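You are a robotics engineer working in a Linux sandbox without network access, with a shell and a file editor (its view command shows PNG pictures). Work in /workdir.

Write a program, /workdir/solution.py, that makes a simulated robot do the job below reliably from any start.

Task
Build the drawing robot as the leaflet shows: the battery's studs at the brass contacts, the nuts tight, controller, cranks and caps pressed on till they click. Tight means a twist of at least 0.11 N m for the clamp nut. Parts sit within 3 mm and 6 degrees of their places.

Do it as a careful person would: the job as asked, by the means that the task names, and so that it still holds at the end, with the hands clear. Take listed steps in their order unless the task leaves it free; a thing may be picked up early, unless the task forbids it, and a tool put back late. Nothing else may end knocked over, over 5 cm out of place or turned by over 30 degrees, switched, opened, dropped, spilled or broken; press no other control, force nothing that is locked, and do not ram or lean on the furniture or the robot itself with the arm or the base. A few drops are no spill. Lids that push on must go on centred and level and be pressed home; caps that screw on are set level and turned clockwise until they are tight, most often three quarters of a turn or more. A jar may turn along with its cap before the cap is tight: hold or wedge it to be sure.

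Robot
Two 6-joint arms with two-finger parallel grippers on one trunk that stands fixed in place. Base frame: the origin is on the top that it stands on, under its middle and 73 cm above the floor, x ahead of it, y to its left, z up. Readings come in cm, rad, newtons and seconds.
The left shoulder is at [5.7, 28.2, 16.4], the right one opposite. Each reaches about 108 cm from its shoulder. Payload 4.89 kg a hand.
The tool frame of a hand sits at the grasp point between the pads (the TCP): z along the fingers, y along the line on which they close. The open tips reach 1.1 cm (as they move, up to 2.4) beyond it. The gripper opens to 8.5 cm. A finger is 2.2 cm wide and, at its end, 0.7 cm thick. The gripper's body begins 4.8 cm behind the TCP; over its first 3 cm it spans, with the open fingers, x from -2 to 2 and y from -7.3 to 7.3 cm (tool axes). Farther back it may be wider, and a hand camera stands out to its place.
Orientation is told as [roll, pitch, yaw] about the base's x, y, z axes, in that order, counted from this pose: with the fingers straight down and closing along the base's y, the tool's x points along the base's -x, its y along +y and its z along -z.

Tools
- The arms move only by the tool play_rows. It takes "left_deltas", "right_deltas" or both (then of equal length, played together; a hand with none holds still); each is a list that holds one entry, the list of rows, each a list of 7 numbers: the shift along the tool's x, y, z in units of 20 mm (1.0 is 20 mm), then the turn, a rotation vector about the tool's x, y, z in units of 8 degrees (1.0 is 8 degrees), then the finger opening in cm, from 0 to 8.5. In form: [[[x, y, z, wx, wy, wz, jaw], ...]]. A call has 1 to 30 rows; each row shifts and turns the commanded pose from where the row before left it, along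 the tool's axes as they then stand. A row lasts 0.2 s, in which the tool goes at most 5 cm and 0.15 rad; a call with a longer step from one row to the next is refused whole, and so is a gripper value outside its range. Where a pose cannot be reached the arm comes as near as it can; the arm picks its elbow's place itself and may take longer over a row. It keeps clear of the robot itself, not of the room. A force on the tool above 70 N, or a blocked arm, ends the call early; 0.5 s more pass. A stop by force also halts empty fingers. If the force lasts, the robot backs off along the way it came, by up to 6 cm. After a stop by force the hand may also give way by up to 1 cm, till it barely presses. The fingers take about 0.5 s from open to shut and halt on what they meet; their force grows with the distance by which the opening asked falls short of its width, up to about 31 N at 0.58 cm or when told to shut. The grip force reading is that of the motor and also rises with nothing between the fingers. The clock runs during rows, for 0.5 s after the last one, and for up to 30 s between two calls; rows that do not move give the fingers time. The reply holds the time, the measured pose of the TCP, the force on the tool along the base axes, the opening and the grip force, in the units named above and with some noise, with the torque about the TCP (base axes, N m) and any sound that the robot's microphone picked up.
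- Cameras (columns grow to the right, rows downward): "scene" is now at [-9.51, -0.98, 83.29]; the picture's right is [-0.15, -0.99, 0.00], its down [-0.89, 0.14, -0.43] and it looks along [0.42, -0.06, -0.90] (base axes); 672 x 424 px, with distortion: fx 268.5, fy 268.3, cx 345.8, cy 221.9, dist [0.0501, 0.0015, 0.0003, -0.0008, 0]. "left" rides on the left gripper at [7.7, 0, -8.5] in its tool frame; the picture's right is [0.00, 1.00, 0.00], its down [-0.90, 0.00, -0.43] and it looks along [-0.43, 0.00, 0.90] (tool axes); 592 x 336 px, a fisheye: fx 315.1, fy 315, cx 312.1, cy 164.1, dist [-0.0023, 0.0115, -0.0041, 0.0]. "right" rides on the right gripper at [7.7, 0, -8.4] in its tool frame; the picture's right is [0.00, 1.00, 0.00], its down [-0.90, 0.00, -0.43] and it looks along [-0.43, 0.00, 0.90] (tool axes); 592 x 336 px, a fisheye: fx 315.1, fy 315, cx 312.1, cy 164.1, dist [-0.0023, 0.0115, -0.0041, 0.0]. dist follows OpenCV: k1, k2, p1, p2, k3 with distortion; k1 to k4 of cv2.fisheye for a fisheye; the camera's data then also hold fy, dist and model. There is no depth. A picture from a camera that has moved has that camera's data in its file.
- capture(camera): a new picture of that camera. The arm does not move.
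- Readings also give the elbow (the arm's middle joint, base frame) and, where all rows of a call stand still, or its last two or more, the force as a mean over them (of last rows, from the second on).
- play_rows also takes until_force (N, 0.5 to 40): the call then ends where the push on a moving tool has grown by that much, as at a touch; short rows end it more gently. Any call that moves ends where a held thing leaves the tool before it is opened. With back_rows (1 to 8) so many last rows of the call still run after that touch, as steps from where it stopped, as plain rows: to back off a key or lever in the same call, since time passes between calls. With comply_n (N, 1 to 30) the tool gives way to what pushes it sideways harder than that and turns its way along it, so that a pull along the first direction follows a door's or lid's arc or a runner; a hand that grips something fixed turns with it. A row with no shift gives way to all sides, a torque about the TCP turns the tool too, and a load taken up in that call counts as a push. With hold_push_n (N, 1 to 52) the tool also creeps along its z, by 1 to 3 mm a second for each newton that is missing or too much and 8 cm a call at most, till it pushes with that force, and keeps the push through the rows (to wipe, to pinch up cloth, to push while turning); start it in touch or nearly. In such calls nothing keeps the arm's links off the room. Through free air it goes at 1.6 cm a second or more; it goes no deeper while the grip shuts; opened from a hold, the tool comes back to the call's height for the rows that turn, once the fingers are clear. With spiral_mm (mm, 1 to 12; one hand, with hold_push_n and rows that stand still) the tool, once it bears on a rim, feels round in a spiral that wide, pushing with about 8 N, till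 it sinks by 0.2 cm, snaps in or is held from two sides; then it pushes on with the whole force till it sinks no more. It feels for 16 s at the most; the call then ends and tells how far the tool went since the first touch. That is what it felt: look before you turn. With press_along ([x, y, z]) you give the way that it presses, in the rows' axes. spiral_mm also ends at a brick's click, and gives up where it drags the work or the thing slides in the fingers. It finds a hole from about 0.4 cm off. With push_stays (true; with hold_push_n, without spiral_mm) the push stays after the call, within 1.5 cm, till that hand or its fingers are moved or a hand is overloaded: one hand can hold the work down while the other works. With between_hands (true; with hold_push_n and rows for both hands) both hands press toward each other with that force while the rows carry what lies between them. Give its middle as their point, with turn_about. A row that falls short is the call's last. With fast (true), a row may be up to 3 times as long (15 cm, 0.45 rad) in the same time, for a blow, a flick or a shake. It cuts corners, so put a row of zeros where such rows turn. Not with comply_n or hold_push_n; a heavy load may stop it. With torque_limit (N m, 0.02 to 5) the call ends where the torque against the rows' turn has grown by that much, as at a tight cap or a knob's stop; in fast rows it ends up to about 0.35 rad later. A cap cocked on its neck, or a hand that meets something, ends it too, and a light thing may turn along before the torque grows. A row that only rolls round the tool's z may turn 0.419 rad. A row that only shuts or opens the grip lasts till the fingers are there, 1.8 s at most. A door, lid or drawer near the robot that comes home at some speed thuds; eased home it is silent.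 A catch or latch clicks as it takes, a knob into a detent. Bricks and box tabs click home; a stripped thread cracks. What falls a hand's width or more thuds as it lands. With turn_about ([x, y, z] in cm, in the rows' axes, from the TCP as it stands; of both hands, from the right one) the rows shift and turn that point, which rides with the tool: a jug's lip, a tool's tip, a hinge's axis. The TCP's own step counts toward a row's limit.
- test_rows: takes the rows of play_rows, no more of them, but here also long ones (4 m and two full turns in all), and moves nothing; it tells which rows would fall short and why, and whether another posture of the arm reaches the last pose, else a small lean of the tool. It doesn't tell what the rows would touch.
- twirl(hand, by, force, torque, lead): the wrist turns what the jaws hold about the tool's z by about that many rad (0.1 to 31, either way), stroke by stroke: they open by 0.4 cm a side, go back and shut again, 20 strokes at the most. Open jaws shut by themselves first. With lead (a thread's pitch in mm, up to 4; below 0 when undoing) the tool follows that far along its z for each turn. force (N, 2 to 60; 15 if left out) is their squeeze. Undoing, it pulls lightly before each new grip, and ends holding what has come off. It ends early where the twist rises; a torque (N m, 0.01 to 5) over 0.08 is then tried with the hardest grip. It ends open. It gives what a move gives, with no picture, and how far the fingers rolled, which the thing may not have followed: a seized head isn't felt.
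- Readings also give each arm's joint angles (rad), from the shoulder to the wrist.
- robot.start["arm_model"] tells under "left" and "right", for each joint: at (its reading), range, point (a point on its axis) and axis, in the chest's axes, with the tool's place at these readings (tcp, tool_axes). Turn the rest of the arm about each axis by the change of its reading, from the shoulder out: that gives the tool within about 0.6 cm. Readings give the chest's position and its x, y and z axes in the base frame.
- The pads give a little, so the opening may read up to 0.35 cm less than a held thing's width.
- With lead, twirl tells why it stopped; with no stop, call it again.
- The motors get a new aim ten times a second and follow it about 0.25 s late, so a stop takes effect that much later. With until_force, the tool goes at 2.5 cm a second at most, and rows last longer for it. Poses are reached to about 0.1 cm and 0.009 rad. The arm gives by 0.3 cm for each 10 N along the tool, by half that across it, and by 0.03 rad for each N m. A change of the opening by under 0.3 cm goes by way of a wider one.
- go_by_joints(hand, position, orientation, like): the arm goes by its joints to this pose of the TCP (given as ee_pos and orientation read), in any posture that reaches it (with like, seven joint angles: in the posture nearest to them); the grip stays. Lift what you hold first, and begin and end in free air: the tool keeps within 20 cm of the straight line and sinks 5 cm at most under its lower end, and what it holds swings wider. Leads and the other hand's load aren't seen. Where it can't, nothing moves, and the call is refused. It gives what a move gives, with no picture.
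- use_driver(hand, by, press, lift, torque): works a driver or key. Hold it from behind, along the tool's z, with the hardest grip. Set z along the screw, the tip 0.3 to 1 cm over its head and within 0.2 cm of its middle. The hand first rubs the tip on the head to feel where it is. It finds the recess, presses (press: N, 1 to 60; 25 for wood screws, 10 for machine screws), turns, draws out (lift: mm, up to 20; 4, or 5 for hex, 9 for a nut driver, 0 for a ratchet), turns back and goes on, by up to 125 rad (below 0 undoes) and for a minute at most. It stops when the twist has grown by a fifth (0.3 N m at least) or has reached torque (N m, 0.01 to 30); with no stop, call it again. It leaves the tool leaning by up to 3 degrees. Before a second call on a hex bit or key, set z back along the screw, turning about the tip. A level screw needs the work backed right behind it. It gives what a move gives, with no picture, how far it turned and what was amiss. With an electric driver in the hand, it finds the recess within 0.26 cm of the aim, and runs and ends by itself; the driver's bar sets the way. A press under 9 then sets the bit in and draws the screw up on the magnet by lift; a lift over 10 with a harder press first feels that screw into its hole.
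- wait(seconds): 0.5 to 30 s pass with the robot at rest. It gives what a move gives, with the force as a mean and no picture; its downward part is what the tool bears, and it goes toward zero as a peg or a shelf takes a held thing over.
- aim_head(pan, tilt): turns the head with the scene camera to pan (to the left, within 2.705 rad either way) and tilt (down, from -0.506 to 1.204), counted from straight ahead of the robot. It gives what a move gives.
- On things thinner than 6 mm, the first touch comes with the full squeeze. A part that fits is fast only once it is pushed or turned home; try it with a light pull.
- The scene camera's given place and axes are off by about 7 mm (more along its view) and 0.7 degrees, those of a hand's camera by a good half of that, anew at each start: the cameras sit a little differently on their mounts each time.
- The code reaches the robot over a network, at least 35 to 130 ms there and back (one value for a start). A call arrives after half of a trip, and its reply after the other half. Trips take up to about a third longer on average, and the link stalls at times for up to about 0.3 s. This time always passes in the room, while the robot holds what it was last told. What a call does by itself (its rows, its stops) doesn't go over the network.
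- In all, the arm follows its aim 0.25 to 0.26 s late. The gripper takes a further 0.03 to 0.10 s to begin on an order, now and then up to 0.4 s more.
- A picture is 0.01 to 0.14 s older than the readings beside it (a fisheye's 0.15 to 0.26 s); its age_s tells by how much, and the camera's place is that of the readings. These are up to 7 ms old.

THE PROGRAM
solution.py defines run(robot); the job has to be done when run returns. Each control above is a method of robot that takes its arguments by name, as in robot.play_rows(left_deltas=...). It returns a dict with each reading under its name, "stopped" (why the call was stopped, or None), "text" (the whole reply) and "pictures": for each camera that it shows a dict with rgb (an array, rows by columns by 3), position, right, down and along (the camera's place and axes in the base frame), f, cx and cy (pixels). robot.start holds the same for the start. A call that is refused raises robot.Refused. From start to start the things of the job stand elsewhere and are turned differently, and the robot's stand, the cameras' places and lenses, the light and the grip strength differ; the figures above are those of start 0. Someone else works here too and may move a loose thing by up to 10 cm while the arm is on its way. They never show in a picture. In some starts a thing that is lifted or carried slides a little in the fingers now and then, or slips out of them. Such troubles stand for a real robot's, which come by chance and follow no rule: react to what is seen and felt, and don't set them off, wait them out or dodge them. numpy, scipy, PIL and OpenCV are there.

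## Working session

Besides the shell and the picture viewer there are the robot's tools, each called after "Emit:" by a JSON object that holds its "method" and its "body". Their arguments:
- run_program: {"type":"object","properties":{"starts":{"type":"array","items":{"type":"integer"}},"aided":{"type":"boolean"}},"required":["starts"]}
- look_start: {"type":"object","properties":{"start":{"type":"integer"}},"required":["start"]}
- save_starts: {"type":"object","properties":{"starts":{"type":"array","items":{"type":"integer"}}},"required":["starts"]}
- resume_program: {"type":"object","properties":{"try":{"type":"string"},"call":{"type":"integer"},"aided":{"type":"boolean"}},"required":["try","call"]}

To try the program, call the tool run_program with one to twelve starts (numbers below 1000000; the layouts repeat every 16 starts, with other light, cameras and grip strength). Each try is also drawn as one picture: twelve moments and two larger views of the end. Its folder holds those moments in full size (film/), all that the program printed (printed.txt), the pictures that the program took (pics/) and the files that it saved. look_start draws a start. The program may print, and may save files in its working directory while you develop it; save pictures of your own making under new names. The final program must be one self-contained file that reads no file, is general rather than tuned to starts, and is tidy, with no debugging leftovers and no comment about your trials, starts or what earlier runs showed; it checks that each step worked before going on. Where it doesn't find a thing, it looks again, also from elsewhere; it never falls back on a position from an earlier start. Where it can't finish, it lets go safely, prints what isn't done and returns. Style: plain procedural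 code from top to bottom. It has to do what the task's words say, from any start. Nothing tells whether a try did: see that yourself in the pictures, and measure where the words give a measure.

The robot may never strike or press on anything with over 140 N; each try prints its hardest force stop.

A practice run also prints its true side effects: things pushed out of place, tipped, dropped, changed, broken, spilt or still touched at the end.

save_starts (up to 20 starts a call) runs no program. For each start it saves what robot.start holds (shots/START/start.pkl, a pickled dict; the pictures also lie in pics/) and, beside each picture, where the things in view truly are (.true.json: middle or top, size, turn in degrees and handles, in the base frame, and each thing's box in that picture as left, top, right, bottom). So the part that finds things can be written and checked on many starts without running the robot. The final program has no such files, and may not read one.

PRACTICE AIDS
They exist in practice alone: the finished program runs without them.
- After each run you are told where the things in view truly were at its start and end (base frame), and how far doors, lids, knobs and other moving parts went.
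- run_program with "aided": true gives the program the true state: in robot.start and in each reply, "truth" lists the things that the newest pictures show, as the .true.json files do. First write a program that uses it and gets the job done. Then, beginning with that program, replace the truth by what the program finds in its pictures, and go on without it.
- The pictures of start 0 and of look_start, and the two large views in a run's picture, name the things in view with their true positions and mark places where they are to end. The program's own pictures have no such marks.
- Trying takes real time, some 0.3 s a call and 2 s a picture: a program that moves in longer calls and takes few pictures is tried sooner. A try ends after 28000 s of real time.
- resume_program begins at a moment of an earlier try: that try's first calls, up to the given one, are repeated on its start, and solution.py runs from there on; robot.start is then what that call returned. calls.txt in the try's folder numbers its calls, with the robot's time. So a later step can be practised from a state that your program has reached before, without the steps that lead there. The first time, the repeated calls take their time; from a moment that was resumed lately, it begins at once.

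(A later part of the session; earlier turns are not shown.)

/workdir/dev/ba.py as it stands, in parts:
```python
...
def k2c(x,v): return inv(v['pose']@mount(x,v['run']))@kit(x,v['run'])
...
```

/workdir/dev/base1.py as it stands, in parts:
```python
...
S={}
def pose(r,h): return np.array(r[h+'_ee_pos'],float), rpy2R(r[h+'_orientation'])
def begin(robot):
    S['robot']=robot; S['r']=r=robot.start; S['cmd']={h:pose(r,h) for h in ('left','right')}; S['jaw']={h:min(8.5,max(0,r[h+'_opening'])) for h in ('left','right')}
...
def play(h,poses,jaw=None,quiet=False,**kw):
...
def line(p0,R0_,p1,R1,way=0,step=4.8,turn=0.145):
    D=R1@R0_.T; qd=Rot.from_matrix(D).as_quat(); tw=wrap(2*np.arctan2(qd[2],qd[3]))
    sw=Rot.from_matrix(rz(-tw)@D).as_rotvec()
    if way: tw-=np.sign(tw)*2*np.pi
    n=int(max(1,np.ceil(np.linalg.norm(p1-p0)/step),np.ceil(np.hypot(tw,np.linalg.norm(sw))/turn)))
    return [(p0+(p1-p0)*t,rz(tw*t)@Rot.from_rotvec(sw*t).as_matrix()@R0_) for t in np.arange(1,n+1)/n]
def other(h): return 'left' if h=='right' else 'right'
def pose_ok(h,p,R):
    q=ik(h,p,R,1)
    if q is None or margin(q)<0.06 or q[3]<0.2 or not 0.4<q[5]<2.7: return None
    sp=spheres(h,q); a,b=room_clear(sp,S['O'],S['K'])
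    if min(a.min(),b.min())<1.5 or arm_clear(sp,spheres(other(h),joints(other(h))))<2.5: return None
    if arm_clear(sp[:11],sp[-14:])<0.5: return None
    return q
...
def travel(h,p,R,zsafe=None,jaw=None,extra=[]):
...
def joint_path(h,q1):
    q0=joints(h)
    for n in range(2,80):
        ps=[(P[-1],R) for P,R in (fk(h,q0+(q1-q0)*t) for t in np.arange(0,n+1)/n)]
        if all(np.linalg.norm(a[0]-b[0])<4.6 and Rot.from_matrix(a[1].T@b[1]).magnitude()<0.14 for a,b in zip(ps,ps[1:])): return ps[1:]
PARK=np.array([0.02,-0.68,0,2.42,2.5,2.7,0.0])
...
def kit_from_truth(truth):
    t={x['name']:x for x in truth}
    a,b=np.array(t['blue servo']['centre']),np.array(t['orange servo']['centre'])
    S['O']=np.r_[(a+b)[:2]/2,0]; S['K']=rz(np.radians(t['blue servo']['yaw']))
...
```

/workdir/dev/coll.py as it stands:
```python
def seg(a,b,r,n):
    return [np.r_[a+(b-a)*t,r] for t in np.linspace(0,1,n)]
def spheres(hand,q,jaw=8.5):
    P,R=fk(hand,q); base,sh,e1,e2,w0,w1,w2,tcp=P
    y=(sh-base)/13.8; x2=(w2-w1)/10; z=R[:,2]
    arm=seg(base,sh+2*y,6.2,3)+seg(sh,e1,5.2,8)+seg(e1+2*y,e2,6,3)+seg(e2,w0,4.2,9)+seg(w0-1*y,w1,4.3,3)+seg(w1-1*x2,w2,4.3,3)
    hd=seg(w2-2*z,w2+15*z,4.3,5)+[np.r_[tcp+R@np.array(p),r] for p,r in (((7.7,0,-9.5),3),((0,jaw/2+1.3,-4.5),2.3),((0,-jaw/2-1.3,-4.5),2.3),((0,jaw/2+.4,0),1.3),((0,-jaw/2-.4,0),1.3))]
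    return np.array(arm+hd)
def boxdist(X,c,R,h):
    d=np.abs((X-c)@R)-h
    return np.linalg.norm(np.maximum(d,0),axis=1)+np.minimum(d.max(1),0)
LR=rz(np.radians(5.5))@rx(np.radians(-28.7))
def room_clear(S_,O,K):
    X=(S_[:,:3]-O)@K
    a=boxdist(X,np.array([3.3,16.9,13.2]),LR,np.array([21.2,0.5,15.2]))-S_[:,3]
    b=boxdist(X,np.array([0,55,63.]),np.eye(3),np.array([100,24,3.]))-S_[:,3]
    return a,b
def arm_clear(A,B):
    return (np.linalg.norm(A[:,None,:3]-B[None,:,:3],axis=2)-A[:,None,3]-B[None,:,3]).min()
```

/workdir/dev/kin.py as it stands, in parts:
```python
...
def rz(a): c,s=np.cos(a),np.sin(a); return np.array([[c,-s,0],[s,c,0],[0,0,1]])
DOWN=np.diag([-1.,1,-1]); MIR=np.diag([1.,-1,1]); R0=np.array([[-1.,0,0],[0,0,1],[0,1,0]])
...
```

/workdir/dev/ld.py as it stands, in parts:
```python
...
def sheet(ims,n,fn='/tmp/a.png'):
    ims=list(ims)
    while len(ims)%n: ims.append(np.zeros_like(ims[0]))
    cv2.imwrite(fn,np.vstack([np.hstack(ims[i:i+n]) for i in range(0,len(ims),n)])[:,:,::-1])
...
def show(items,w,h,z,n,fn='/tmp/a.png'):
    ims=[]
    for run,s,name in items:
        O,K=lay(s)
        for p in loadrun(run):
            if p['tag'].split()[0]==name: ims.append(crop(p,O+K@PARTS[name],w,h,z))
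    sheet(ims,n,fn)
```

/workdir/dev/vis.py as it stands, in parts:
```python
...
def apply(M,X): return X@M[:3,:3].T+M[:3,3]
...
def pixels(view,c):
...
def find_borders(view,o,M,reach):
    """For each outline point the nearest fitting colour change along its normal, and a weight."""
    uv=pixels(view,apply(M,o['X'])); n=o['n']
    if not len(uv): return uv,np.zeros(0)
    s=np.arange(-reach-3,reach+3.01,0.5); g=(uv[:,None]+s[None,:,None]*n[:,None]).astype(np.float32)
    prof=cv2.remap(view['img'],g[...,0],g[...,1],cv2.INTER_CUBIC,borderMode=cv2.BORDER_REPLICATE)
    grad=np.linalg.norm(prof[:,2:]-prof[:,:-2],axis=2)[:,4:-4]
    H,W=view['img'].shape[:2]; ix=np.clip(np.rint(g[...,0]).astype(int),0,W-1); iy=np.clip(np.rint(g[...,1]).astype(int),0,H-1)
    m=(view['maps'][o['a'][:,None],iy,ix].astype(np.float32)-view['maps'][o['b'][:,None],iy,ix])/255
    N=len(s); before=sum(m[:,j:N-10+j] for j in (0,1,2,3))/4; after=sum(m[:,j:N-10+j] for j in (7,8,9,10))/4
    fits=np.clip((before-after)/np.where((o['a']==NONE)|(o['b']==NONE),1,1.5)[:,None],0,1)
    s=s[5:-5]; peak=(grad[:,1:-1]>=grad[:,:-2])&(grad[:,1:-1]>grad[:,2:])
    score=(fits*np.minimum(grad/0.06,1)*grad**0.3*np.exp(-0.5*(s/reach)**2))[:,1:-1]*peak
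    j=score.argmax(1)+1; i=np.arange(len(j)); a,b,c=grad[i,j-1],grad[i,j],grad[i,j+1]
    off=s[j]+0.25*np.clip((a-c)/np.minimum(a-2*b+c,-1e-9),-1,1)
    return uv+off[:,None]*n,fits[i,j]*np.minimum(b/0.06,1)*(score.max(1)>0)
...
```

```bash
cd /workdir/dev; cp ba.pkl ba1.pkl; sed -i 's/return dict(pose=T(u@vt,p\[.position.\]),\(.*\)img=f,maps=m)/return dict(pose=T(u@vt,p["position"]),\1img=f,lin=cv2.GaussianBlur((p["rgb"].astype(np.float32)\/255)**2.2,(0,0),0.7),maps=m)/' vis.py; python3 - <<'E'
s=open('/workdir/dev/vis.py').read()
s=s.replace("""    prof=cv2.remap(view['img'],g[...,0],g[...,1],cv2.INTER_CUBIC,borderMode=cv2.BORDER_REPLICATE)
    grad=np.linalg.norm(prof[:,2:]-prof[:,:-2],axis=2)[:,4:-4]
""","""    prof=cv2.remap(view['lin'],g[...,0],g[...,1],cv2.INTER_CUBIC,borderMode=cv2.BORDER_REPLICATE)
    grad=np.linalg.norm(prof[:,2:]-prof[:,:-2],axis=2)[:,4:-4]/(2.2*(prof.mean((1,2))[:,None]+0.01)**0.55)
""")
open('/workdir/dev/vis.py','w').write(s)
E
grep -n "lin" vis.py | head; python3 ba.py "[(3,1.5,rk+pk+gk),(3,1,rk+pk+gk),(3,0.7,rk+pk+gk)]" | sed 's/, 0\.0[0-9]*)/)/g'
python3 -c "
from ld import *
show([('../runs/007_start1',1,n) for n in ('header','holder','postR')],260,230,2.2,6,'/tmp/b.png')"
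```

```text
10:inv=np.linalg.inv
23:    R=np.array([p['right'],p['down'],p['along']],float).T; u,_,vt=np.linalg.svd(R)
25:    return dict(pose=T(u@vt,p["position"]),K=np.array([[p['f'],0,p['cx']],[0,p['fy'],p['cy']],[0,0,1]]),dist=np.array(p['dist'],float),fisheye=p['model']=='fisheye',img=f,lin=cv2.GaussianBlur((p["rgb"].astype(np.float32)/255)**2.2,(0,0),0.7),maps=m)
38:    d=np.c_[n,np.ones(len(n))]; return d/np.linalg.norm(d,axis=1)[:,None]
83:def outline(view,solids,M,others,step):
86:    uv=pixels(view,c); t=pixels(view,apply(M,X+0.02*E[:,5:8]))-uv; t/=np.linalg.norm(t,axis=1)[:,None]+1e-12
91:    dist=np.linalg.norm(c,axis=1)
97:    """For each outline point the nearest fitting colour change along its normal, and a weight."""
101:    prof=cv2.remap(view['lin'],g[...,0],g[...,1],cv2.INTER_CUBIC,borderMode=cv2.BORDER_REPLICATE)
102:    grad=np.linalg.norm(prof[:,2:]-prof[:,:-2],axis=2)[:,4:-4]/(2.2*(prof.mean((1,2))[:,None]+0.01)**0.55)
n 67055 meanw 0.57 med |e| 0.360 step 0.106
8.836151123046875
n 66908 meanw 0.57 med |e| 0.358 step 0.036
9.859465599060059
n 68710 meanw 0.59 med |e| 0.354 step 0.040
9.457748413085938
[ 0.409 -0.294 -0.482  0.    -0.005 -0.006 -0.047  0.021  0.   ]
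[ 0.021  0.213 -0.336 -0.002 -0.004 -0.006 -0.07  -0.02  -0.001]
[-0.072 -0.    -0.08  -0.006  0.001 -0.005 -0.023  0.021  0.001]
{'pl': (9.435), 'pz': (1.777), 'tfy': (-5.585), 'tfo': (3.034), 'tfi': (2.745), 'tfz': (2.2), 'hx': (6.592), 'hy': (-5.181), 'hoa': (1.638), 'hob': (2.782), 'hia': (1.354), 'hib': (2.505), 'hz': (2.505), 'kx': (-6.59), 'ky': (-5.184), 'ka': (0.496), 'kb': (1.302), 'kz': (2.365), 'sx': (3.001), 'sy': (6.012), 'soa': (1.344), 'sob': (2.344), 'sia': (1.058), 'sib': (2.063), 'sz': (2.98), 'va': (0.953), 'vb': (1.966), 'vz0': (0.79), 'vz': (3.551), 'vta': (0.937), 'vtb': (2.64), 'vtz0': (2.759), 'vtz1': (2.916), 'vy': (-0.99), 'vr': (0.847), 'vrz': (3.931), 'ba': (7.103), 'bb': (0.883), 'bz': (0.987), 'ta': (2.636), 'tz': (1.173), 'ga': (1.249), 'gb': (2.196), 'gz': (1.599), 'ca': (1.3), 'cb': (2.301), 'cz0': (1.147), 'cz': (1.147), 'nr': (1.139), 'nz': (1.359), 'pr': (0.898), 'phr': (0.32, 0.169), 'pzz': (0.997), 'er': (0.793), 'ez': (1.104), 'ch': (0.851), 'chz': (1.009), 'cl': (5.542), 'cw': (0.671), 'caz': (0.935), 'cr': (0.876), 'caz0': (0.054), 'll': (11.502), 'lw': (0.579), 'lz0': (0.055), 'lz1': (0.879), 'lr': (0.897), 'lh': (0.337), 'lR': (1.349), 'lH': (0.849), 'lz': (0.988), 'rf': (1.689), 'rfz': (0.422), 'rb': (1.25), 'rbz': (3.802), 'rt': (0.801), 'rtz': (5.84), 'rh': (0.53), 'qr': (0.498), 'qz': (8.606, 22.201), 'qs': (1.3, 31.623), 'qsz': (3.0, 31.623)}
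{'bservo': (-16.49, 9.01, 0.2), 'blink': (-34.49, 11.02, -90.0), 'oservo': (16.49, 9.02, 0.1), 'olink': (34.49, 11.04, -89.9), 'bar': (-28.01, -13.99, -0.1), 'spacer': (27.5, -1.97, 2.9), 'tile': (17.51, -9.98, 0.2), 'carriage': (26.53, -8.97, -14.3), 'pen': (33.52, -8.96, 1.6), 'battery': (-28.84, -6.49, 89.6), 'ctrl': (-16.99, -8.99, 0.1), 'bnut': (-26.49, 10.51, -0.3), 'onut': (26.49, 10.54, -1.4), 'bcrank': (-15.95, 1.53, -155.0), 'ocrank': (15.96, 1.53, -24.9), 'bcap': (-27.99, 4.01, 6.8), 'ocap': (27.99, 4.03, 4.1), 'base': (0.0, 0.0)}
```

View /tmp/b.png

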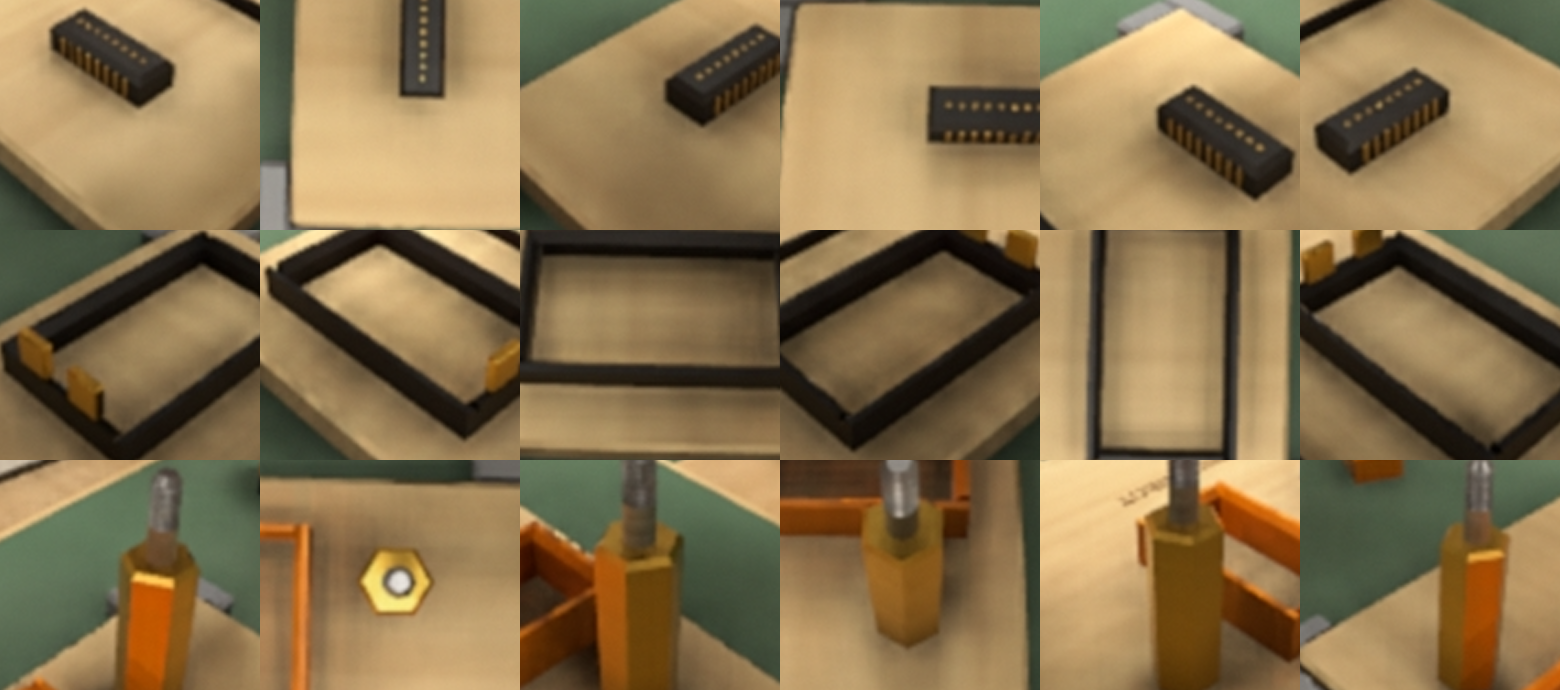

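```bash
cd /workdir/dev; cat > t8.py <<'E'
import sys; sys.argv=['x']
exec(open('ba.py').read().split("if __name__")[0])
def ring(c,r,n=40): t=np.arange(n)/n*2*np.pi; return np.c_[c[0]+r*np.cos(t),c[1]+r*np.sin(t),0*t+c[2]]
def over(v,c,pts,w=250,h=300,z=3.5):
    C=k2c(x,v); u0=pixels(v,apply(C,np.array(c,float)))
    M=np.array([[1/z,0,u0[0]-w/2/z],[0,1/z,u0[1]-h/2/z]])
    im=cv2.warpAffine(v['rgb'],M,(w,h),flags=cv2.INTER_CUBIC|cv2.WARP_INVERSE_MAP)
    im=(255*(im/255.)**0.7).astype(np.uint8)
    for q in (pixels(v,apply(C,pts))-u0)*z+[w/2,h/2]: cv2.circle(im,(int(round(q[0])),int(round(q[1]))),1,(255,0,255),-1)
    return im
def ortho(v,c,half=1.5,n=200):
    g=np.linspace(-half,half,n); X=np.stack(np.meshgrid(c[0]+g,c[1]-g)+(np.full((n,n),c[2]),),-1) if False else np.stack([*np.meshgrid(c[0]+g,c[1]-g),np.full((n,n),c[2])],-1)
    uv=pixels(v,apply(k2c(x,v),X)).astype(np.float32); im=cv2.remap(v['rgb'],uv[...,0],uv[...,1],cv2.INTER_CUBIC)
    im=(255*(im/255.)**0.6).astype(np.uint8)
    im[n//2,::4]=(255,0,255); im[::4,n//2]=(255,0,255); return im
def tagged(n): return [v for v in V if v['tag'].split()[0]==n]
E
cat > t9.py <<'E'
exec(open('t8.py').read())
ims=[]
for n,s in (('postR',1),('postL',-1)):
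    P=np.vstack([ring((s*6.2,7.3,z),r,16) for z,r in ((1.77,0.75),(5.35,0.75),(7.1,0.2))])
    ims+=[over(v,(s*6.2,7.3,5),P,250,400,2.6) for v in tagged(n)]
sheet(ims,6,'/tmp/b.png')
E
python3 t9.py
```

```text
(no output)
```

View /tmp/b.png

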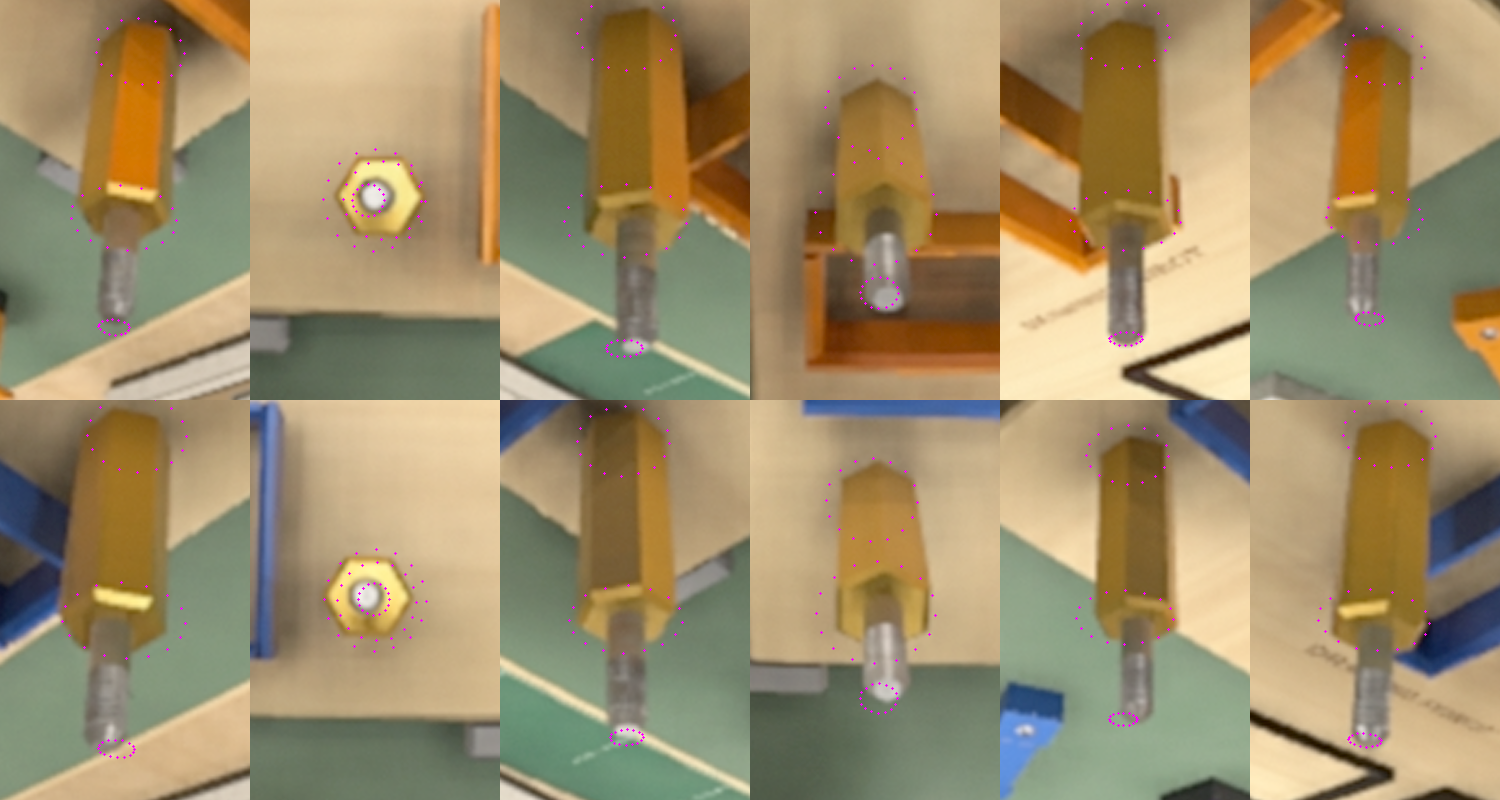

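```bash
cd /workdir/dev; cat > t9.py <<'E'
exec(open('t8.py').read())
ims=[]
for n,s in (('postR',1),('postL',-1)):
    ims+=[ortho(tagged(n)[1],(s*6.1,7.25,5.35),1,200),ortho(tagged(n)[1],(s*6.1,7.25,7.1),1,200)]
v=[v for v in V if v['tag']=='battery 0 88'][0]; v2=[v for v in V if v['tag']=='bar 0 88'][0]
ims+=[ortho(w,(-28+s*6.1,-14,1.9),1,200) for s in (-1,1) for w in (v,v2)]
for n,c in (('bservo',(-16.5,9,3.5)),('oservo',(16.5,9,3.5))):
    ims+=[over(v,c,np.vstack([ring((c[0],8,5.7),0.3,10)]),200,200,1.3)[::-1,::-1] for v in tagged(n)][:4]
for n,c in (('bcrank',(-18.4,0.4,2)),('ocrank',(18.4,.4,2))):
    ims+=[over(v,c,np.vstack([ring((np.sign(c[0])*20.94,-0.8,3.8 if n[0]=='b' else 4.8),0.2,6)]),200,200,0.9)[::-1,::-1] for v in tagged(n)][:4]
for n,c in (('ctrl',(-17,-9,1.5)),('battery',(-29,-6.5,1.7))):
    ims+=[over(v,c,np.zeros((1,3)),200,200,1.1)[::-1,::-1] for v in tagged(n)][:4]
ims+=[over(v,(26.5,-9,4),np.zeros((1,3)),200,200,1.)[::-1,::-1] for v in tagged('carriage')][:3]
ims+=[over(v,(26.5,10.5,1.6),np.zeros((1,3)),200,200,2.5)[::-1,::-1] for v in tagged('onut')][:1]+[over(v,(-26.5,10.5,1.6),np.zeros((1,3)),200,200,2.5)[::-1,::-1] for v in tagged('bnut')][1:2]
ims+=[over(v,(28,4,1.6),np.zeros((1,3)),200,200,3)[::-1,::-1] for v in tagged('ocap')][:1]+[over(v,(17.5,-10,1.6),np.zeros((1,3)),200,200,.9)[::-1,::-1] for v in tagged('tile')][:2]
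sheet(ims,8,'/tmp/b.png')
E
python3 t9.py
```

```text
(no output)
```

View /tmp/b.png

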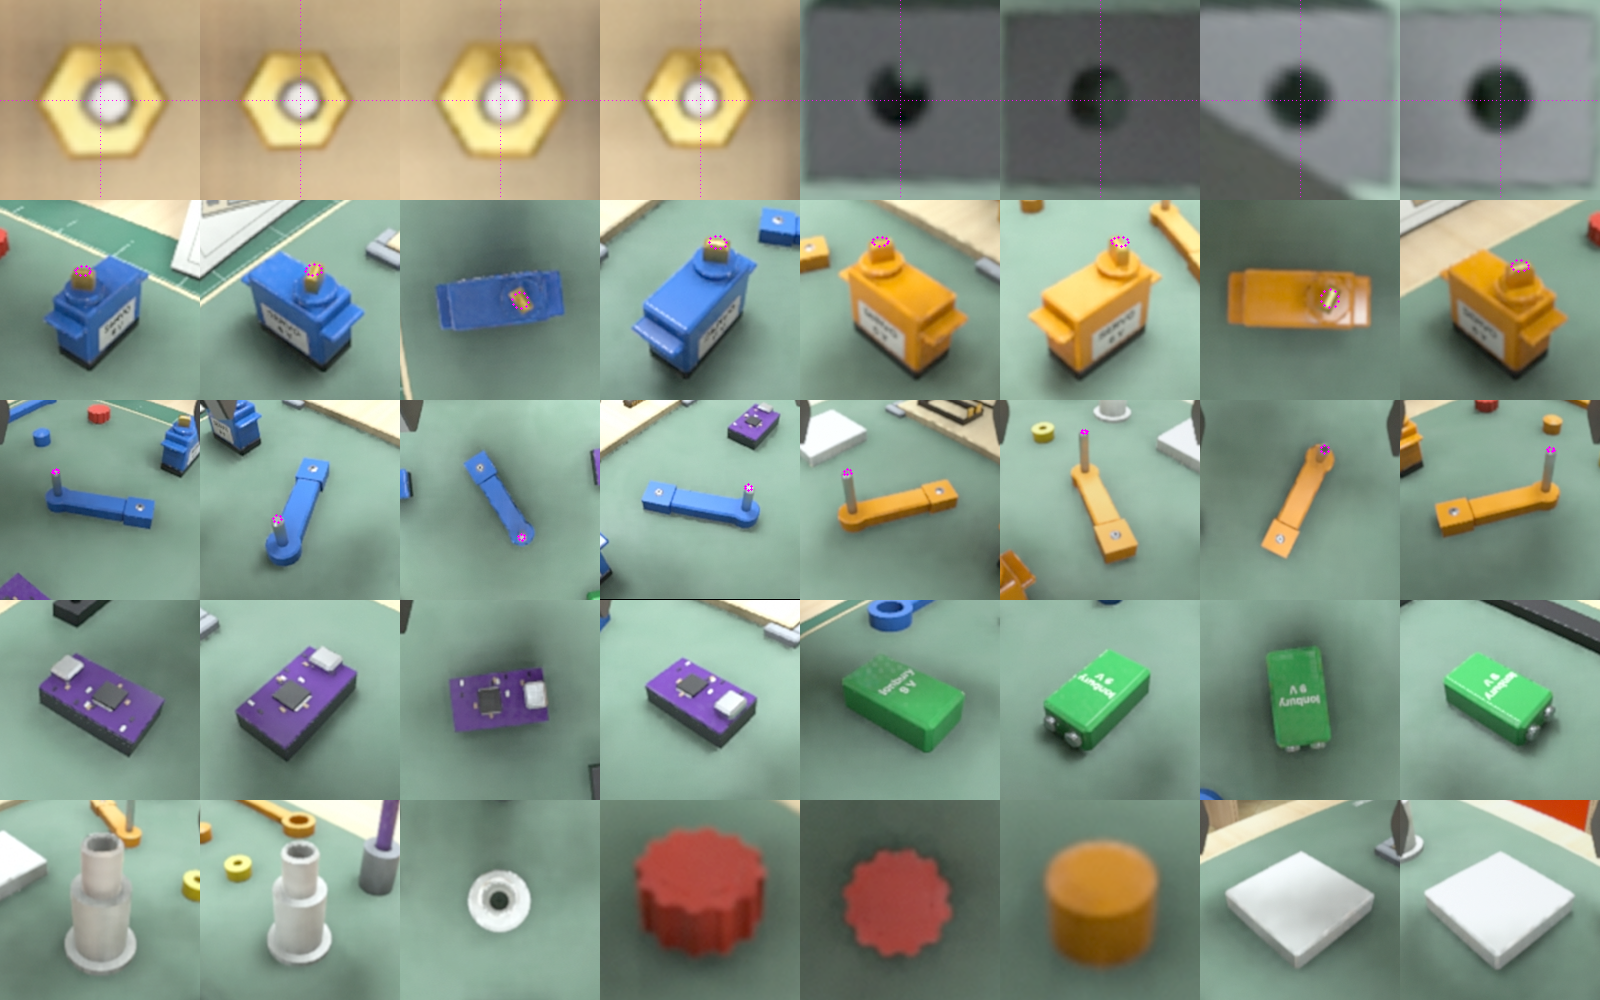

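```bash
cd /workdir/dev; cat > e4.py <<'E'
def run(robot):
    begin(robot); kit_from_truth(robot.start['truth']); O,K=S['O'],S['K']
    h='right' if K[0,0]>0 else 'left'
    play(other(h),joint_path(other(h),PARK))
    up=np.array([0,0,1.])
    az=np.arctan2(*(O[:2]-[6,-42 if h=='right' else 42])[::-1])
    R=rz(az+np.pi)@DOWN
    if pose_ok(h,O+K@[0,-9,12],R) is None: R=rz(az)@DOWN
    P=O+K@[0,-8.5,12]
    travel(h,P,R,zsafe=16,jaw=0)
    def err(P,R):
        pm,Rm=pose(S['r'],h); return pm-P,Rot.from_matrix(Rm@R.T).as_rotvec()
    def show(tag,P): e=err(P,R); print('   ',tag,e[0],e[1]*1000,S['r'][h+'_contact_force'])
    for s in (0.5,1,2): S['r']=robot.wait(seconds=s); show('wait',P)
    def correct(P,n,hold=1):
        for i in range(n):
            e,w=err(P,R); p,Rc=S['cmd'][h]
            play(h,[(p-e,Rot.from_rotvec(-w).as_matrix()@Rc)]*(1+hold),quiet=True); show('corr',P)
    correct(P,4)
    for st,n in ((0.5,4),(0.2,5),(1,1),(0.1,5)):
        p,Rc=S['cmd'][h]; play(h,[(p-up*st*(i+1),Rc) for i in range(n)],quiet=True); P=P-up*st*n; show('down %g'%st,P)
    correct(P,2)
    for i in range(8):
        p,Rc=S['cmd'][h]; play(h,[(p+[0.02,0,0],Rc)],quiet=True); show('side',P)
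    for i in range(4):
        p,Rc=S['cmd'][h]; play(h,[(p+[-0.04,0,0],Rc)],quiet=True); show('back',P)
    for i in range(4):
        e,w=err(P,R); p,Rc=S['cmd'][h]; Rn=Rot.from_rotvec(-w).as_matrix()@Rc
        play(h,[(p-e+up*0.15,Rn),(p-e,Rn)],quiet=True); show('corr-jig',P)
    for jaw,st,f in ((0,0.1,2),(0,0.3,3),(0,0.5,3),(2.6,0.1,2),(5.4,0.1,2),(8.5,0.1,2)):
        top=O+K@[0,-8.5,5.2-(jaw>5)*0.4-(jaw>8)*0.9]
        R2=R if jaw==0 else K@rz(np.pi/2)@DOWN
        if jaw and (R2[:,0]@R[:,0])<0: R2=K@rz(-np.pi/2)@DOWN
        play(h,line(*S['cmd'][h],top+up,R2)+[(top+up,R2),(top,R2),(top,R2)],jaw=jaw)
        r=play(h,[(top-up*st*(i+1),R2) for i in range(int(1.8/st))],until_force=f)
        if st==0.3: print(r['text'])
        S['r']=r=robot.wait(seconds=0.5); print('after',r[h+'_ee_pos'],r[h+'_contact_force'],r[h+'_wrist_torque'])
        if st==0.3:
            for i in range(4):
                p,Rc=S['cmd'][h]; play(h,[(p-up*0.15,Rc)]*3)
        if st==0.5:
            p,Rc=S['cmd'][h]; r=play(h,[(p,Rc)]*6,hold_push_n=25); print(r['text'])
            S['r']=r=robot.wait(seconds=0.5); print('after',r[h+'_ee_pos'],r[h+'_contact_force'])
            p,Rc=S['cmd'][h]; play(h,[(p+up,Rc)]*3)
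    p,Rc=S['cmd'][h]; play(h,[(p+up*4,Rc)]*2)
E
cat kin.py coll.py base1.py e4.py > ../solution.py
python3 - <<'E'
import pickle,glob,numpy as np
for f in sorted(glob.glob('/workdir/shots/*/start.pkl')):
    s=pickle.load(open(f,'rb')); m=s['arm_model']
    if f.endswith('/0/start.pkl'): print(m['right'].keys() if isinstance(m['right'],dict) else m['right'][0], [k for k in s]); print(m['right'])
    print(f.split('/')[-2],s['chest position'],s['left_ee_pos'],s['right_ee_pos'],s['head pan, tilt'], m['right']['joints'][0]['point'] if 'joints' in m['right'] else '')
E
```

```text
dict_keys(['at', 'range', 'point', 'axis', 'slides', 'tcp', 'tool_axes']) ['stopped', 'text', 'time_s', 'left_ee_pos', 'left_orientation', 'left_contact_force', 'left_wrist_torque', 'left_opening', 'left_grip_force', 'left_joint angles', 'left_elbow', 'right_ee_pos', 'right_orientation', 'right_contact_force', 'right_wrist_torque', 'right_opening', 'right_grip_force', 'right_joint angles', 'right_elbow', 'chest position', 'chest axes', 'head pan, tilt', 'pictures', 'arm_model']
{'at': [0.18745, 0.16354, 0.0, 1.60884, 1.77273, 1.5708, 0.18745], 'range': [[-2.96706, 2.96706], [-1.65806, 1.95477], [0.0, 0.0], [0.03491, 2.86234], [-1.15192, 4.76475], [-2.96706, 2.96706], [-3.05433, 3.05433]], 'point': [[6.0, -42.0, 0.0], [3.43, -28.44, 0.0], [3.43, -28.44, 0.0], [12.67, -40.02, 41.94], [50.4, -32.86, 34.09], [48.03, -20.39, 34.09], [57.86, -18.52, 24.09]], 'axis': [[0.0, 0.0, 1.0], [-0.1864, 0.9825, 0.0], [0.0, 0.0, 0.0], [-0.1864, 0.9825, 0.0], [0.1864, -0.9825, 0.0], [-0.9825, -0.1864, -0.0005], [0.0004, 0.0001, -1.0]], 'slides': [False, False, False, False, False, False, False], 'tcp': [57.87, -18.52, 9.89], 'tool_axes': [[-1.0, -0.0001, -0.0004], [-0.0001, 1.0, 0.0001], [0.0004, 0.0001, -1.0]]}
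0 [0.01, 0.01, 16.4] [38.37, 28.2, 26.26] [57.89, -18.5, 26.28] [-0.152, 1.129] 
1 [0.01, 0.02, 16.41] [54.55, 13.13, 32.29] [38.38, -28.19, 27.19] [-0.063, 1.114] 
10 [0.01, 0.0, 16.4] [38.36, 28.22, 27.19] [62.5, -21.72, 32.11] [-0.286, 1.028] 
100 [-0.01, -0.0, 16.39] [38.37, 28.2, 27.21] [55.89, -28.36, 33.59] [-0.138, 1.122] 
1001 [-0.01, 0.0, 16.41] [38.37, 28.21, 27.2] [65.33, -28.19, 27.18] [0.005, 1.07] 
101 [0.0, -0.0, 16.4] [38.36, 28.19, 27.2] [65.31, -28.18, 27.19] [-0.166, 1.133] 
11 [0.0, -0.02, 16.4] [32.02, 22.03, 22.58] [65.35, -28.16, 27.18] [0.058, 1.187] 
12 [-0.01, -0.01, 16.4] [38.38, 28.21, 26.1] [67.71, -29.14, 26.14] [-0.405, 1.004] 
13 [-0.0, 0.01, 16.42] [37.37, 20.18, 27.19] [65.34, -28.2, 27.19] [0.017, 1.122] 
14 [-0.0, -0.01, 16.41] [37.37, 20.19, 27.19] [65.33, -28.2, 27.18] [-0.442, 1.201] 
15 [0.01, -0.0, 16.4] [38.36, 28.19, 27.22] [65.32, -28.2, 27.22] [-0.126, 1.154] 
16 [0.0, -0.01, 16.41] [38.36, 28.2, 27.22] [60.78, -24.8, 27.68] [-0.115, 1.009] 
17 [-0.01, 0.01, 16.41] [58.61, 24.32, 24.85] [38.37, -28.19, 27.19] [0.005, 1.098] 
18 [-0.01, 0.0, 16.4] [38.36, 28.2, 27.2] [65.29, -28.18, 27.2] [-0.091, 1.037] 
19 [0.01, 0.02, 16.4] [31.94, 22.09, 29.43] [57.71, -17.51, 24.58] [0.005, 1.072] 
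2 [-0.01, -0.0, 16.38] [38.37, 28.2, 27.19] [65.29, -28.18, 27.18] [-0.346, 1.038] 
257 [0.01, -0.02, 16.4] [54.37, 13.81, 33.88] [38.38, -28.2, 27.18] [-0.077, 1.056] 
3 [0.01, -0.01, 16.41] [38.36, 28.19, 27.21] [55.41, -8.86, 28.27] [0.094, 1.08] 
33 [-0.01, 0.0, 16.4] [54.12, 14.85, 30.27] [38.36, -28.19, 27.2] [-0.246, 1.044] 
4 [0.01, -0.02, 16.4] [38.37, 28.2, 27.2] [66.58, -23.96, 25.38] [0.073, 1.143] 
49 [-0.01, 0.02, 16.42] [54.83, 11.82, 30.57] [38.37, -28.19, 27.2] [0.003, 1.105] 
5 [0.01, 0.01, 16.39] [38.37, 28.21, 27.2] [65.32, -28.19, 27.2] [-0.065, 1.091] 
5003 [0.0, 0.0, 16.39] [32.43, 21.38, 28.51] [65.32, -28.22, 27.21] [-0.113, 1.061] 
6 [-0.0, 0.01, 16.41] [38.36, 28.19, 27.19] [53.31, -17.47, 28.35] [-0.079, 1.124] 
7 [-0.0, 0.0, 16.41] [31.71, 22.44, 26.29] [65.33, -28.21, 26.33] [-0.035, 1.115] 
77777 [0.01, 0.02, 16.39] [57.27, 20.85, 31.93] [38.38, -28.21, 27.2] [-0.11, 1.061] 
8 [0.01, 0.0, 16.39] [38.36, 28.2, 27.22] [65.34, -28.2, 27.2] [0.127, 1.148] 
9 [-0.0, 0.01, 16.39] [38.36, 28.21, 27.19] [65.35, -28.19, 27.18] [0.002, 1.112] 
```

Emit:
{"method": "run_program", "body": {"starts": [1], "aided": true}}

```text
start 1: the program ran to its end; ended at 75 s after 57 calls; force stops 0; side effects: none; picture: runs/008_start1/film.png
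truly, at the start (base frame, cm): blue servo middle [42.4, -20.5, 3.3], turned 135.0 degrees; blue link middle [58.0, -30.4, 1.4], turned 45.0 degrees; orange servo middle [19.1, 2.8, 3.3], turned 135.0 degrees; orange link middle [9.2, 18.4, 1.4], turned 45.0 degrees; servo bar middle [66.8, -12.4, 1.4], turned 135.0 degrees; elbow spacer middle [19.1, 18.4, 1.4], turned 135.0 degrees; drawing tile middle [31.8, 17.0, 1.5], turned 135.0 degrees; pen carriage middle [24.7, 22.6, 3.9], turned 135.0 degrees; plotter pen middle [19.8, 27.6, 5.6], turned 135.0 degrees; block battery middle [62.2, -18.4, 1.8], turned -135.0 degrees; plotter controller middle [55.5, -8.1, 1.7], turned 135.0 degrees; clamp nut middle [48.4, -28.6, 1.6], turned 135.0 degrees; clamp nut middle [11.0, 8.8, 1.6], turned 135.0 degrees; blue crank middle [49.8, -15.8, 2.3], turned 135.0 degrees; orange crank middle [23.8, 10.2, 2.8], turned 135.0 degrees; blue elbow cap middle [54.1, -25.1, 1.6], turned 135.0 degrees
truly, at the end (base frame, cm): blue servo middle [42.4, -20.5, 3.3], turned 135.0 degrees; blue link middle [58.0, -30.4, 1.4], turned 45.0 degrees; orange servo middle [19.1, 2.8, 3.3], turned 135.0 degrees; orange link middle [9.2, 18.4, 1.4], turned 45.0 degrees; servo bar middle [66.8, -12.4, 1.4], turned 135.0 degrees; elbow spacer middle [19.1, 18.4, 1.4], turned 135.0 degrees; drawing tile middle [31.8, 17.0, 1.5], turned 135.0 degrees; pen carriage middle [24.8, 22.6, 3.9], turned 135.0 degrees; plotter pen middle [19.8, 27.6, 5.6], turned 135.0 degrees; block battery middle [62.2, -18.4, 1.8], turned -135.0 degrees; plotter controller middle [55.5, -8.1, 1.7], turned 135.0 degrees; clamp nut middle [48.4, -28.6, 1.6], turned 135.0 degrees; clamp nut middle [11.0, 8.8, 1.6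], turned 135.0 degrees; blue crank middle [49.8, -15.8, 2.3], turned 135.0 degrees; orange crank middle [23.8, 10.2, 2.8], turned 135.0 degrees; blue elbow cap middle [54.1, -25.1, 1.6], turned 135.0 degrees
3, 4.17]
left_orientation: [-0.005, -0.002, 2.023]
left_contact_force: [-5.0, 5.2, 23.3]
left_mean force: [-4.92, 4.85, 21.85]
left_wrist_torque: [0.05, 0.11, -0.01]
left_opening: 0.0
left_grip_force: 28.0
left_joint angles: [0.721, 0.363, 0.0, 1.995, 2.358, 1.574, 2.744]
left_elbow: [16.87, 31.41, 56.23]
right_ee_pos: [32.39, -49.99, 42.15]
right_orientation: [-1.129, -0.761, 0.023]
right_contact_force: [-0.2, -1.7, 0.1]
right_mean force: [-0.05, -0.05, 0.15]
right_wrist_torque: [-0.02, 0.0, 0.01]
right_opening: 8.51
right_grip_force: 0.0
right_joint angles: [0.017, -0.682, 0.0, 2.426, 2.513, 2.697, -0.01]
right_elbow: [-20.84, -41.79, 49.26]
left joints allow a turn about the tool's z of: [5.76, -0.175]
chest position: [0.01, 0.02, 16.41]
chest axes: [[1.0, 0.0, 0.0003], [0.0, 1.0, 0.0], [-0.0003, 0.0, 1.0]]
head pan, tilt: [-0.063, 1.114]
after [36.91, -2.83, 4.17] [-4.8, 4.9, 23.1]
58.3 left n 3 cmd [36.9  -2.83  5.18] err [ 0.02 -0.01 -0.97] [0. 0. 0.] F [-0.1, 0.6, 0.1] jaw 0.0 30.1 
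61.2 left n 12 cmd [36.76 -2.84  5.2 ] err [-0.02  0.02 -0.96] [-0.002  0.002  0.002] F [0.6, 0.3, 0.4] jaw 2.6 0.1 
62.3 left n 18 cmd [36.76 -2.84  3.4 ] err [-0.02  0.02  0.79] [-0.002  0.002  0.002] F [-1.3, 0.8, 0.4] jaw 2.6 0.1 stopped in row 2 (left hand): the force on the tool changed by as much as was asked; the commanded pose now lies on the row's line, as far along as the tool got
after [36.74, -2.82, 4.19] [0.0, -0.3, -0.3] [0.01, 0.0, -0.01]
64.8 left n 4 cmd [36.76 -2.84  4.8 ] err [-0.02 -0.   -0.09] [-0.004 -0.006  0.002] F [-0.1, 0.7, 0.2] jaw 5.36 0.0 
67.8 left n 18 cmd [36.76 -2.84  3.  ] err [ 0.09 -0.03  0.83] [-0.004 -0.006  0.002] F [-0.7, -0.7, 0.7] jaw 5.36 0.0 stopped in row 12 (left hand): the force on the tool changed by as much as was asked; the commanded pose now lies on the row's line, as far along as the tool got
after [36.85, -2.87, 3.83] [0.1, -0.3, 1.2] [-0.01, 0.04, -0.01]
70.2 left n 4 cmd [36.76 -2.84  3.9 ] err [ 0.01 -0.02  0.11] [0.006 0.001 0.002] F [0.3, -0.8, 0.4] jaw 8.48 0.1 
73.2 left n 18 cmd [36.76 -2.84  2.1 ] err [-0.11  0.02  0.82] [0.006 0.001 0.002] F [-0.4, 0.4, 0.5] jaw 8.48 0.2 stopped in row 12 (left hand): the force on the tool changed by as much as was asked; the commanded pose now lies on the row's line, as far along as the tool got
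after [36.65, -2.82, 2.93] [-0.2, 0.2, 0.3] [-0.02, -0.02, 0.02]
75.2 left n 2 cmd [36.65 -2.82  6.92] err [ 0.07 -0.2   0.06] [0.    0.    0.002] F [-0.8, 1.2, 0.5] jaw 8.48 0.1
```

```bash
cd /workdir; grep -v "^right_\|^chest\|^head\|^left_j\|^left_e\|^left_o\|^left_g" runs/008_start1/printed.txt | cut -c1-330 | head -75
```

```text
2.4 right n 9 cmd [ 32.454 -49.951  42.238] err [-0.064 -0.039 -0.088] [ 0.004 -0.001  0.007] F [-1.4, -0.2, 0.0] jaw 8.51 0.1 
6.0 left n 15 cmd [36.76 -2.84 12.  ] err [-0.05  0.13  0.1 ] [ 0.005 -0.001  0.001] F [0.2, 0.5, 0.4] jaw 0.0 30.7 
    wait [-0.04  0.15  0.12] [ 3.111 -1.823 -0.771] [0.8, 0.4, -0.4]
    wait [-0.04  0.14  0.12] [ 3.111 -1.823 -0.771] [-0.8, -0.3, -1.3]
    wait [-0.04  0.14  0.12] [ 3.111 -1.823 -0.771] [-0.7, 0.2, -0.8]
    corr [0.06 0.04 0.03] [-5.371 -0.388 -0.773] [-0.3, -0.2, 0.8]
    corr [-0.03 -0.08 -0.03] [ 3.548 -2.723 -0.772] [-0.5, 0.4, -0.5]
    corr [ 0.02  0.01 -0.03] [-1.749  3.597 -0.768] [0.6, 1.0, 0.5]
    corr [-0.01 -0.    0.06] [-1.749  3.597 -0.768] [1.0, -0.4, 0.2]
    down 0.5 [ 0.01 -0.02  0.03] [-2.186  4.497 -0.768] [-0.6, -0.2, 0.4]
    down 0.2 [ 0.04 -0.03  0.02] [-1.749  3.597 -0.768] [0.0, 0.9, 0.0]
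    down 1 [-0.   -0.14  0.01] [-1.749  3.597 -0.768] [0.9, 0.3, -0.5]
    down 0.1 [-0.02 -0.11 -0.01] [-1.749  3.597 -0.768] [0.8, 1.0, -0.9]
    corr [ 0.02 -0.02  0.01] [-1.749  3.597 -0.768] [0.5, -0.4, 0.7]
    corr [ 0.01 -0.03  0.01] [ 7.533 -6.345 -0.786] [0.4, -0.3, -0.3]
    side [ 0.11 -0.02  0.03] [ 7.533 -6.345 -0.786] [0.2, -0.3, -0.2]
    side [ 0.1  -0.02  0.02] [ 7.533 -6.345 -0.786] [0.1, -0.4, 0.0]
    side [ 0.1  -0.02  0.02] [ 7.533 -6.345 -0.786] [-0.5, -0.6, 0.2]
    side [ 0.08 -0.03 -0.09] [ 6.658 -4.546 -0.782] [0.3, 0.2, 0.4]
    side [ 0.08 -0.03 -0.08] [ 7.533 -6.345 -0.786] [0.0, 0.7, -0.1]
    side [ 0.08 -0.03 -0.08] [ 7.533 -6.345 -0.786] [0.4, -0.3, -0.7]
    side [ 0.1   0.09 -0.01] [ 6.658 -4.546 -0.782] [-0.9, -0.2, -0.3]
    side [ 0.2   0.09 -0.02] [ 6.658 -4.546 -0.782] [-0.7, 0.0, 0.2]
    back [ 0.19  0.09 -0.01] [ 7.533 -6.345 -0.786] [-0.2, 0.6, 0.1]
    back [ 0.09 -0.02  0.  ] [ 7.533 -6.345 -0.786] [-0.8, 0.3, -1.0]
    back [ 0.02  0.05 -0.01] [ 7.533 -6.345 -0.786] [0.0, -0.4, 1.1]
    back [ 0.01  0.05 -0.02] [ 6.658 -4.546 -0.782] [-0.3, 0.1, -0.3]
    corr-jig [-0.03  0.03 -0.05] [-1.824 -5.355  8.24 ] [0.5, 0.3, 0.3]
    corr-jig [-0.03  0.05  0.04] [-1.749  3.597 -0.768] [0.4, -0.4, -0.1]
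    corr-jig [ 0.08 -0.09 -0.05] [-1.749  3.597 -0.768] [-0.8, 0.2, 0.1]
    corr-jig [-0.07  0.05  0.04] [ 2.648 -3.16  -0.77 ] [-0.1, 0.0, -0.2]
37.2 left n 4 cmd [36.76 -2.84  5.2 ] err [-0.04  0.01  0.1 ] [ 0.003 -0.003 -0.001] F [-0.3, -0.7, 0.2] jaw 0.0 31.0 
40.3 left n 18 cmd [36.76 -2.84  3.4 ] err [-0.02  0.06  0.78] [ 0.003 -0.003 -0.001] F [0.0, 0.6, 0.8] jaw 0.0 30.5 stopped in row 13 (left hand): the force on the tool changed by as much as was asked; the commanded pose now lies on the row's line, as far along as the tool got
after [36.74, -2.79, 4.18] [0.2, -0.7, -1.0] [0.01, -0.01, 0.02]
42.8 left n 4 cmd [36.76 -2.84  5.2 ] err [ 0.03 -0.04 -0.04] [-0.006  0.007 -0.001] F [0.5, 0.5, 0.2] jaw 0.0 30.2 
44.5 left n 6 cmd [36.76 -2.84  3.4 ] err [-0.07 -0.06  0.79] [-0.006  0.007 -0.001] F [0.0, -0.5, 0.8] jaw 0.0 30.5 stopped in row 5 (left hand): the force on the tool changed by as much as was asked; the commanded pose now lies on the row's line, as far along as the tool got
time_s: 44.5
left_contact_force: [0.0, -0.5, 0.8]
left_wrist_torque: [0.0, 0.01, -0.02]
left joints allow a turn about the tool's z of: [5.76, -0.175]
stopped in row 5 (left hand): the force on the tool changed by as much as was asked; the commanded pose now lies on the row's line, as far along as the tool got
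after [36.69, -2.9, 4.19] [0.4, 0.5, 0.5] [0.0, 0.02, -0.03]
46.7 left n 3 cmd [36.69 -2.9   4.04] err [ 0.1  -0.01  0.13] [0. 0. 0.] F [-0.9, 1.4, 5.8] jaw 0.0 30.9 
47.9 left n 3 cmd [36.69 -2.9   3.89] err [ 0.1  -0.01  0.28] [0. 0. 0.] F [-1.1, 2.1, 8.0] jaw 0.0 27.4 
49.1 left n 3 cmd [36.69 -2.9   3.74] err [ 0.11 -0.01  0.43] [ 0.003 -0.001  0.   ] F [-1.8, 1.6, 10.4] jaw 0.0 27.5 
50.3 left n 3 cmd [36.69 -2.9   3.59] err [ 0.11 -0.01  0.57] [ 0.003 -0.001  0.   ] F [-3.5, 4.2, 15.9] jaw 0.0 27.8 
51.6 left n 4 cmd [36.76 -2.84  5.2 ] err [ 0.1   0.03 -0.07] [ 0.004 -0.001 -0.001] F [0.2, -0.7, -0.1] jaw 0.0 31.0 
53.1 left n 3 cmd [36.76 -2.84  3.7 ] err [0.14 0.01 0.48] [ 0.003 -0.002 -0.001] F [0.5, 0.7, 0.2] jaw 0.0 30.6 stopped in row 3 (left hand): the force on the tool changed by as much as was asked; the commanded pose now lies on the row's line, as far along as the tool got
after [36.9, -2.83, 4.18] [-1.0, 0.2, 0.0] [-0.01, -0.03, 0.01]
56.0 left n 6 cmd [36.9  -2.83  4.18] err [ 0.01  0.   -0.01] [ 0.001 -0.002 -0.   ] F [-5.0, 5.2, 23.3] jaw 0.0 28.0 
time_s: 56.0
left_contact_force: [-5.0, 5.2, 23.3]
left_mean force: [-4.92, 4.85, 21.85]
left_wrist_torque: [0.05, 0.11, -0.01]
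left joints allow a turn about the tool's z of: [5.76, -0.175]
after [36.91, -2.83, 4.17] [-4.8, 4.9, 23.1]
58.3 left n 3 cmd [36.9  -2.83  5.18] err [ 0.02 -0.01 -0.97] [0. 0. 0.] F [-0.1, 0.6, 0.1] jaw 0.0 30.1 
61.2 left n 12 cmd [36.76 -2.84  5.2 ] err [-0.02  0.02 -0.96] [-0.002  0.002  0.002] F [0.6, 0.3, 0.4] jaw 2.6 0.1 
62.3 left n 18 cmd [36.76 -2.84  3.4 ] err [-0.02  0.02  0.79] [-0.002  0.002  0.002] F [-1.3, 0.8, 0.4] jaw 2.6 0.1 stopped in row 2 (left hand): the force on the tool changed by as much as was asked; the commanded pose now lies on the row's line, as far along as the tool got
after [36.74, -2.82, 4.19] [0.0, -0.3, -0.3] [0.01, 0.0, -0.01]
64.8 left n 4 cmd [36.76 -2.84  4.8 ] err [-0.02 -0.   -0.09] [-0.004 -0.006  0.002] F [-0.1, 0.7, 0.2] jaw 5.36 0.0 
67.8 left n 18 cmd [36.76 -2.84  3.  ] err [ 0.09 -0.03  0.83] [-0.004 -0.006  0.002] F [-0.7, -0.7, 0.7] jaw 5.36 0.0 stopped in row 12 (left hand): the force on the tool changed by as much as was asked; the commanded pose now lies on the row's line, as far along as the tool got
after [36.85, -2.87, 3.83] [0.1, -0.3, 1.2] [-0.01, 0.04, -0.01]
70.2 left n 4 cmd [36.76 -2.84  3.9 ] err [ 0.01 -0.02  0.11] [0.006 0.001 0.002] F [0.3, -0.8, 0.4] jaw 8.48 0.1 
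73.2 left n 18 cmd [36.76 -2.84  2.1 ] err [-0.11  0.02  0.82] [0.006 0.001 0.002] F [-0.4, 0.4, 0.5] jaw 8.48 0.2 stopped in row 12 (left hand): the force on the tool changed by as much as was asked; the commanded pose now lies on the row's line, as far along as the tool got
after [36.65, -2.82, 2.93] [-0.2, 0.2, 0.3] [-0.02, -0.02, 0.02]
75.2 left n 2 cmd [36.65 -2.82  6.92] err [ 0.07 -0.2   0.06] [0.    0.    0.002] F [-0.8, 1.2, 0.5] jaw 8.48 0.1 
```

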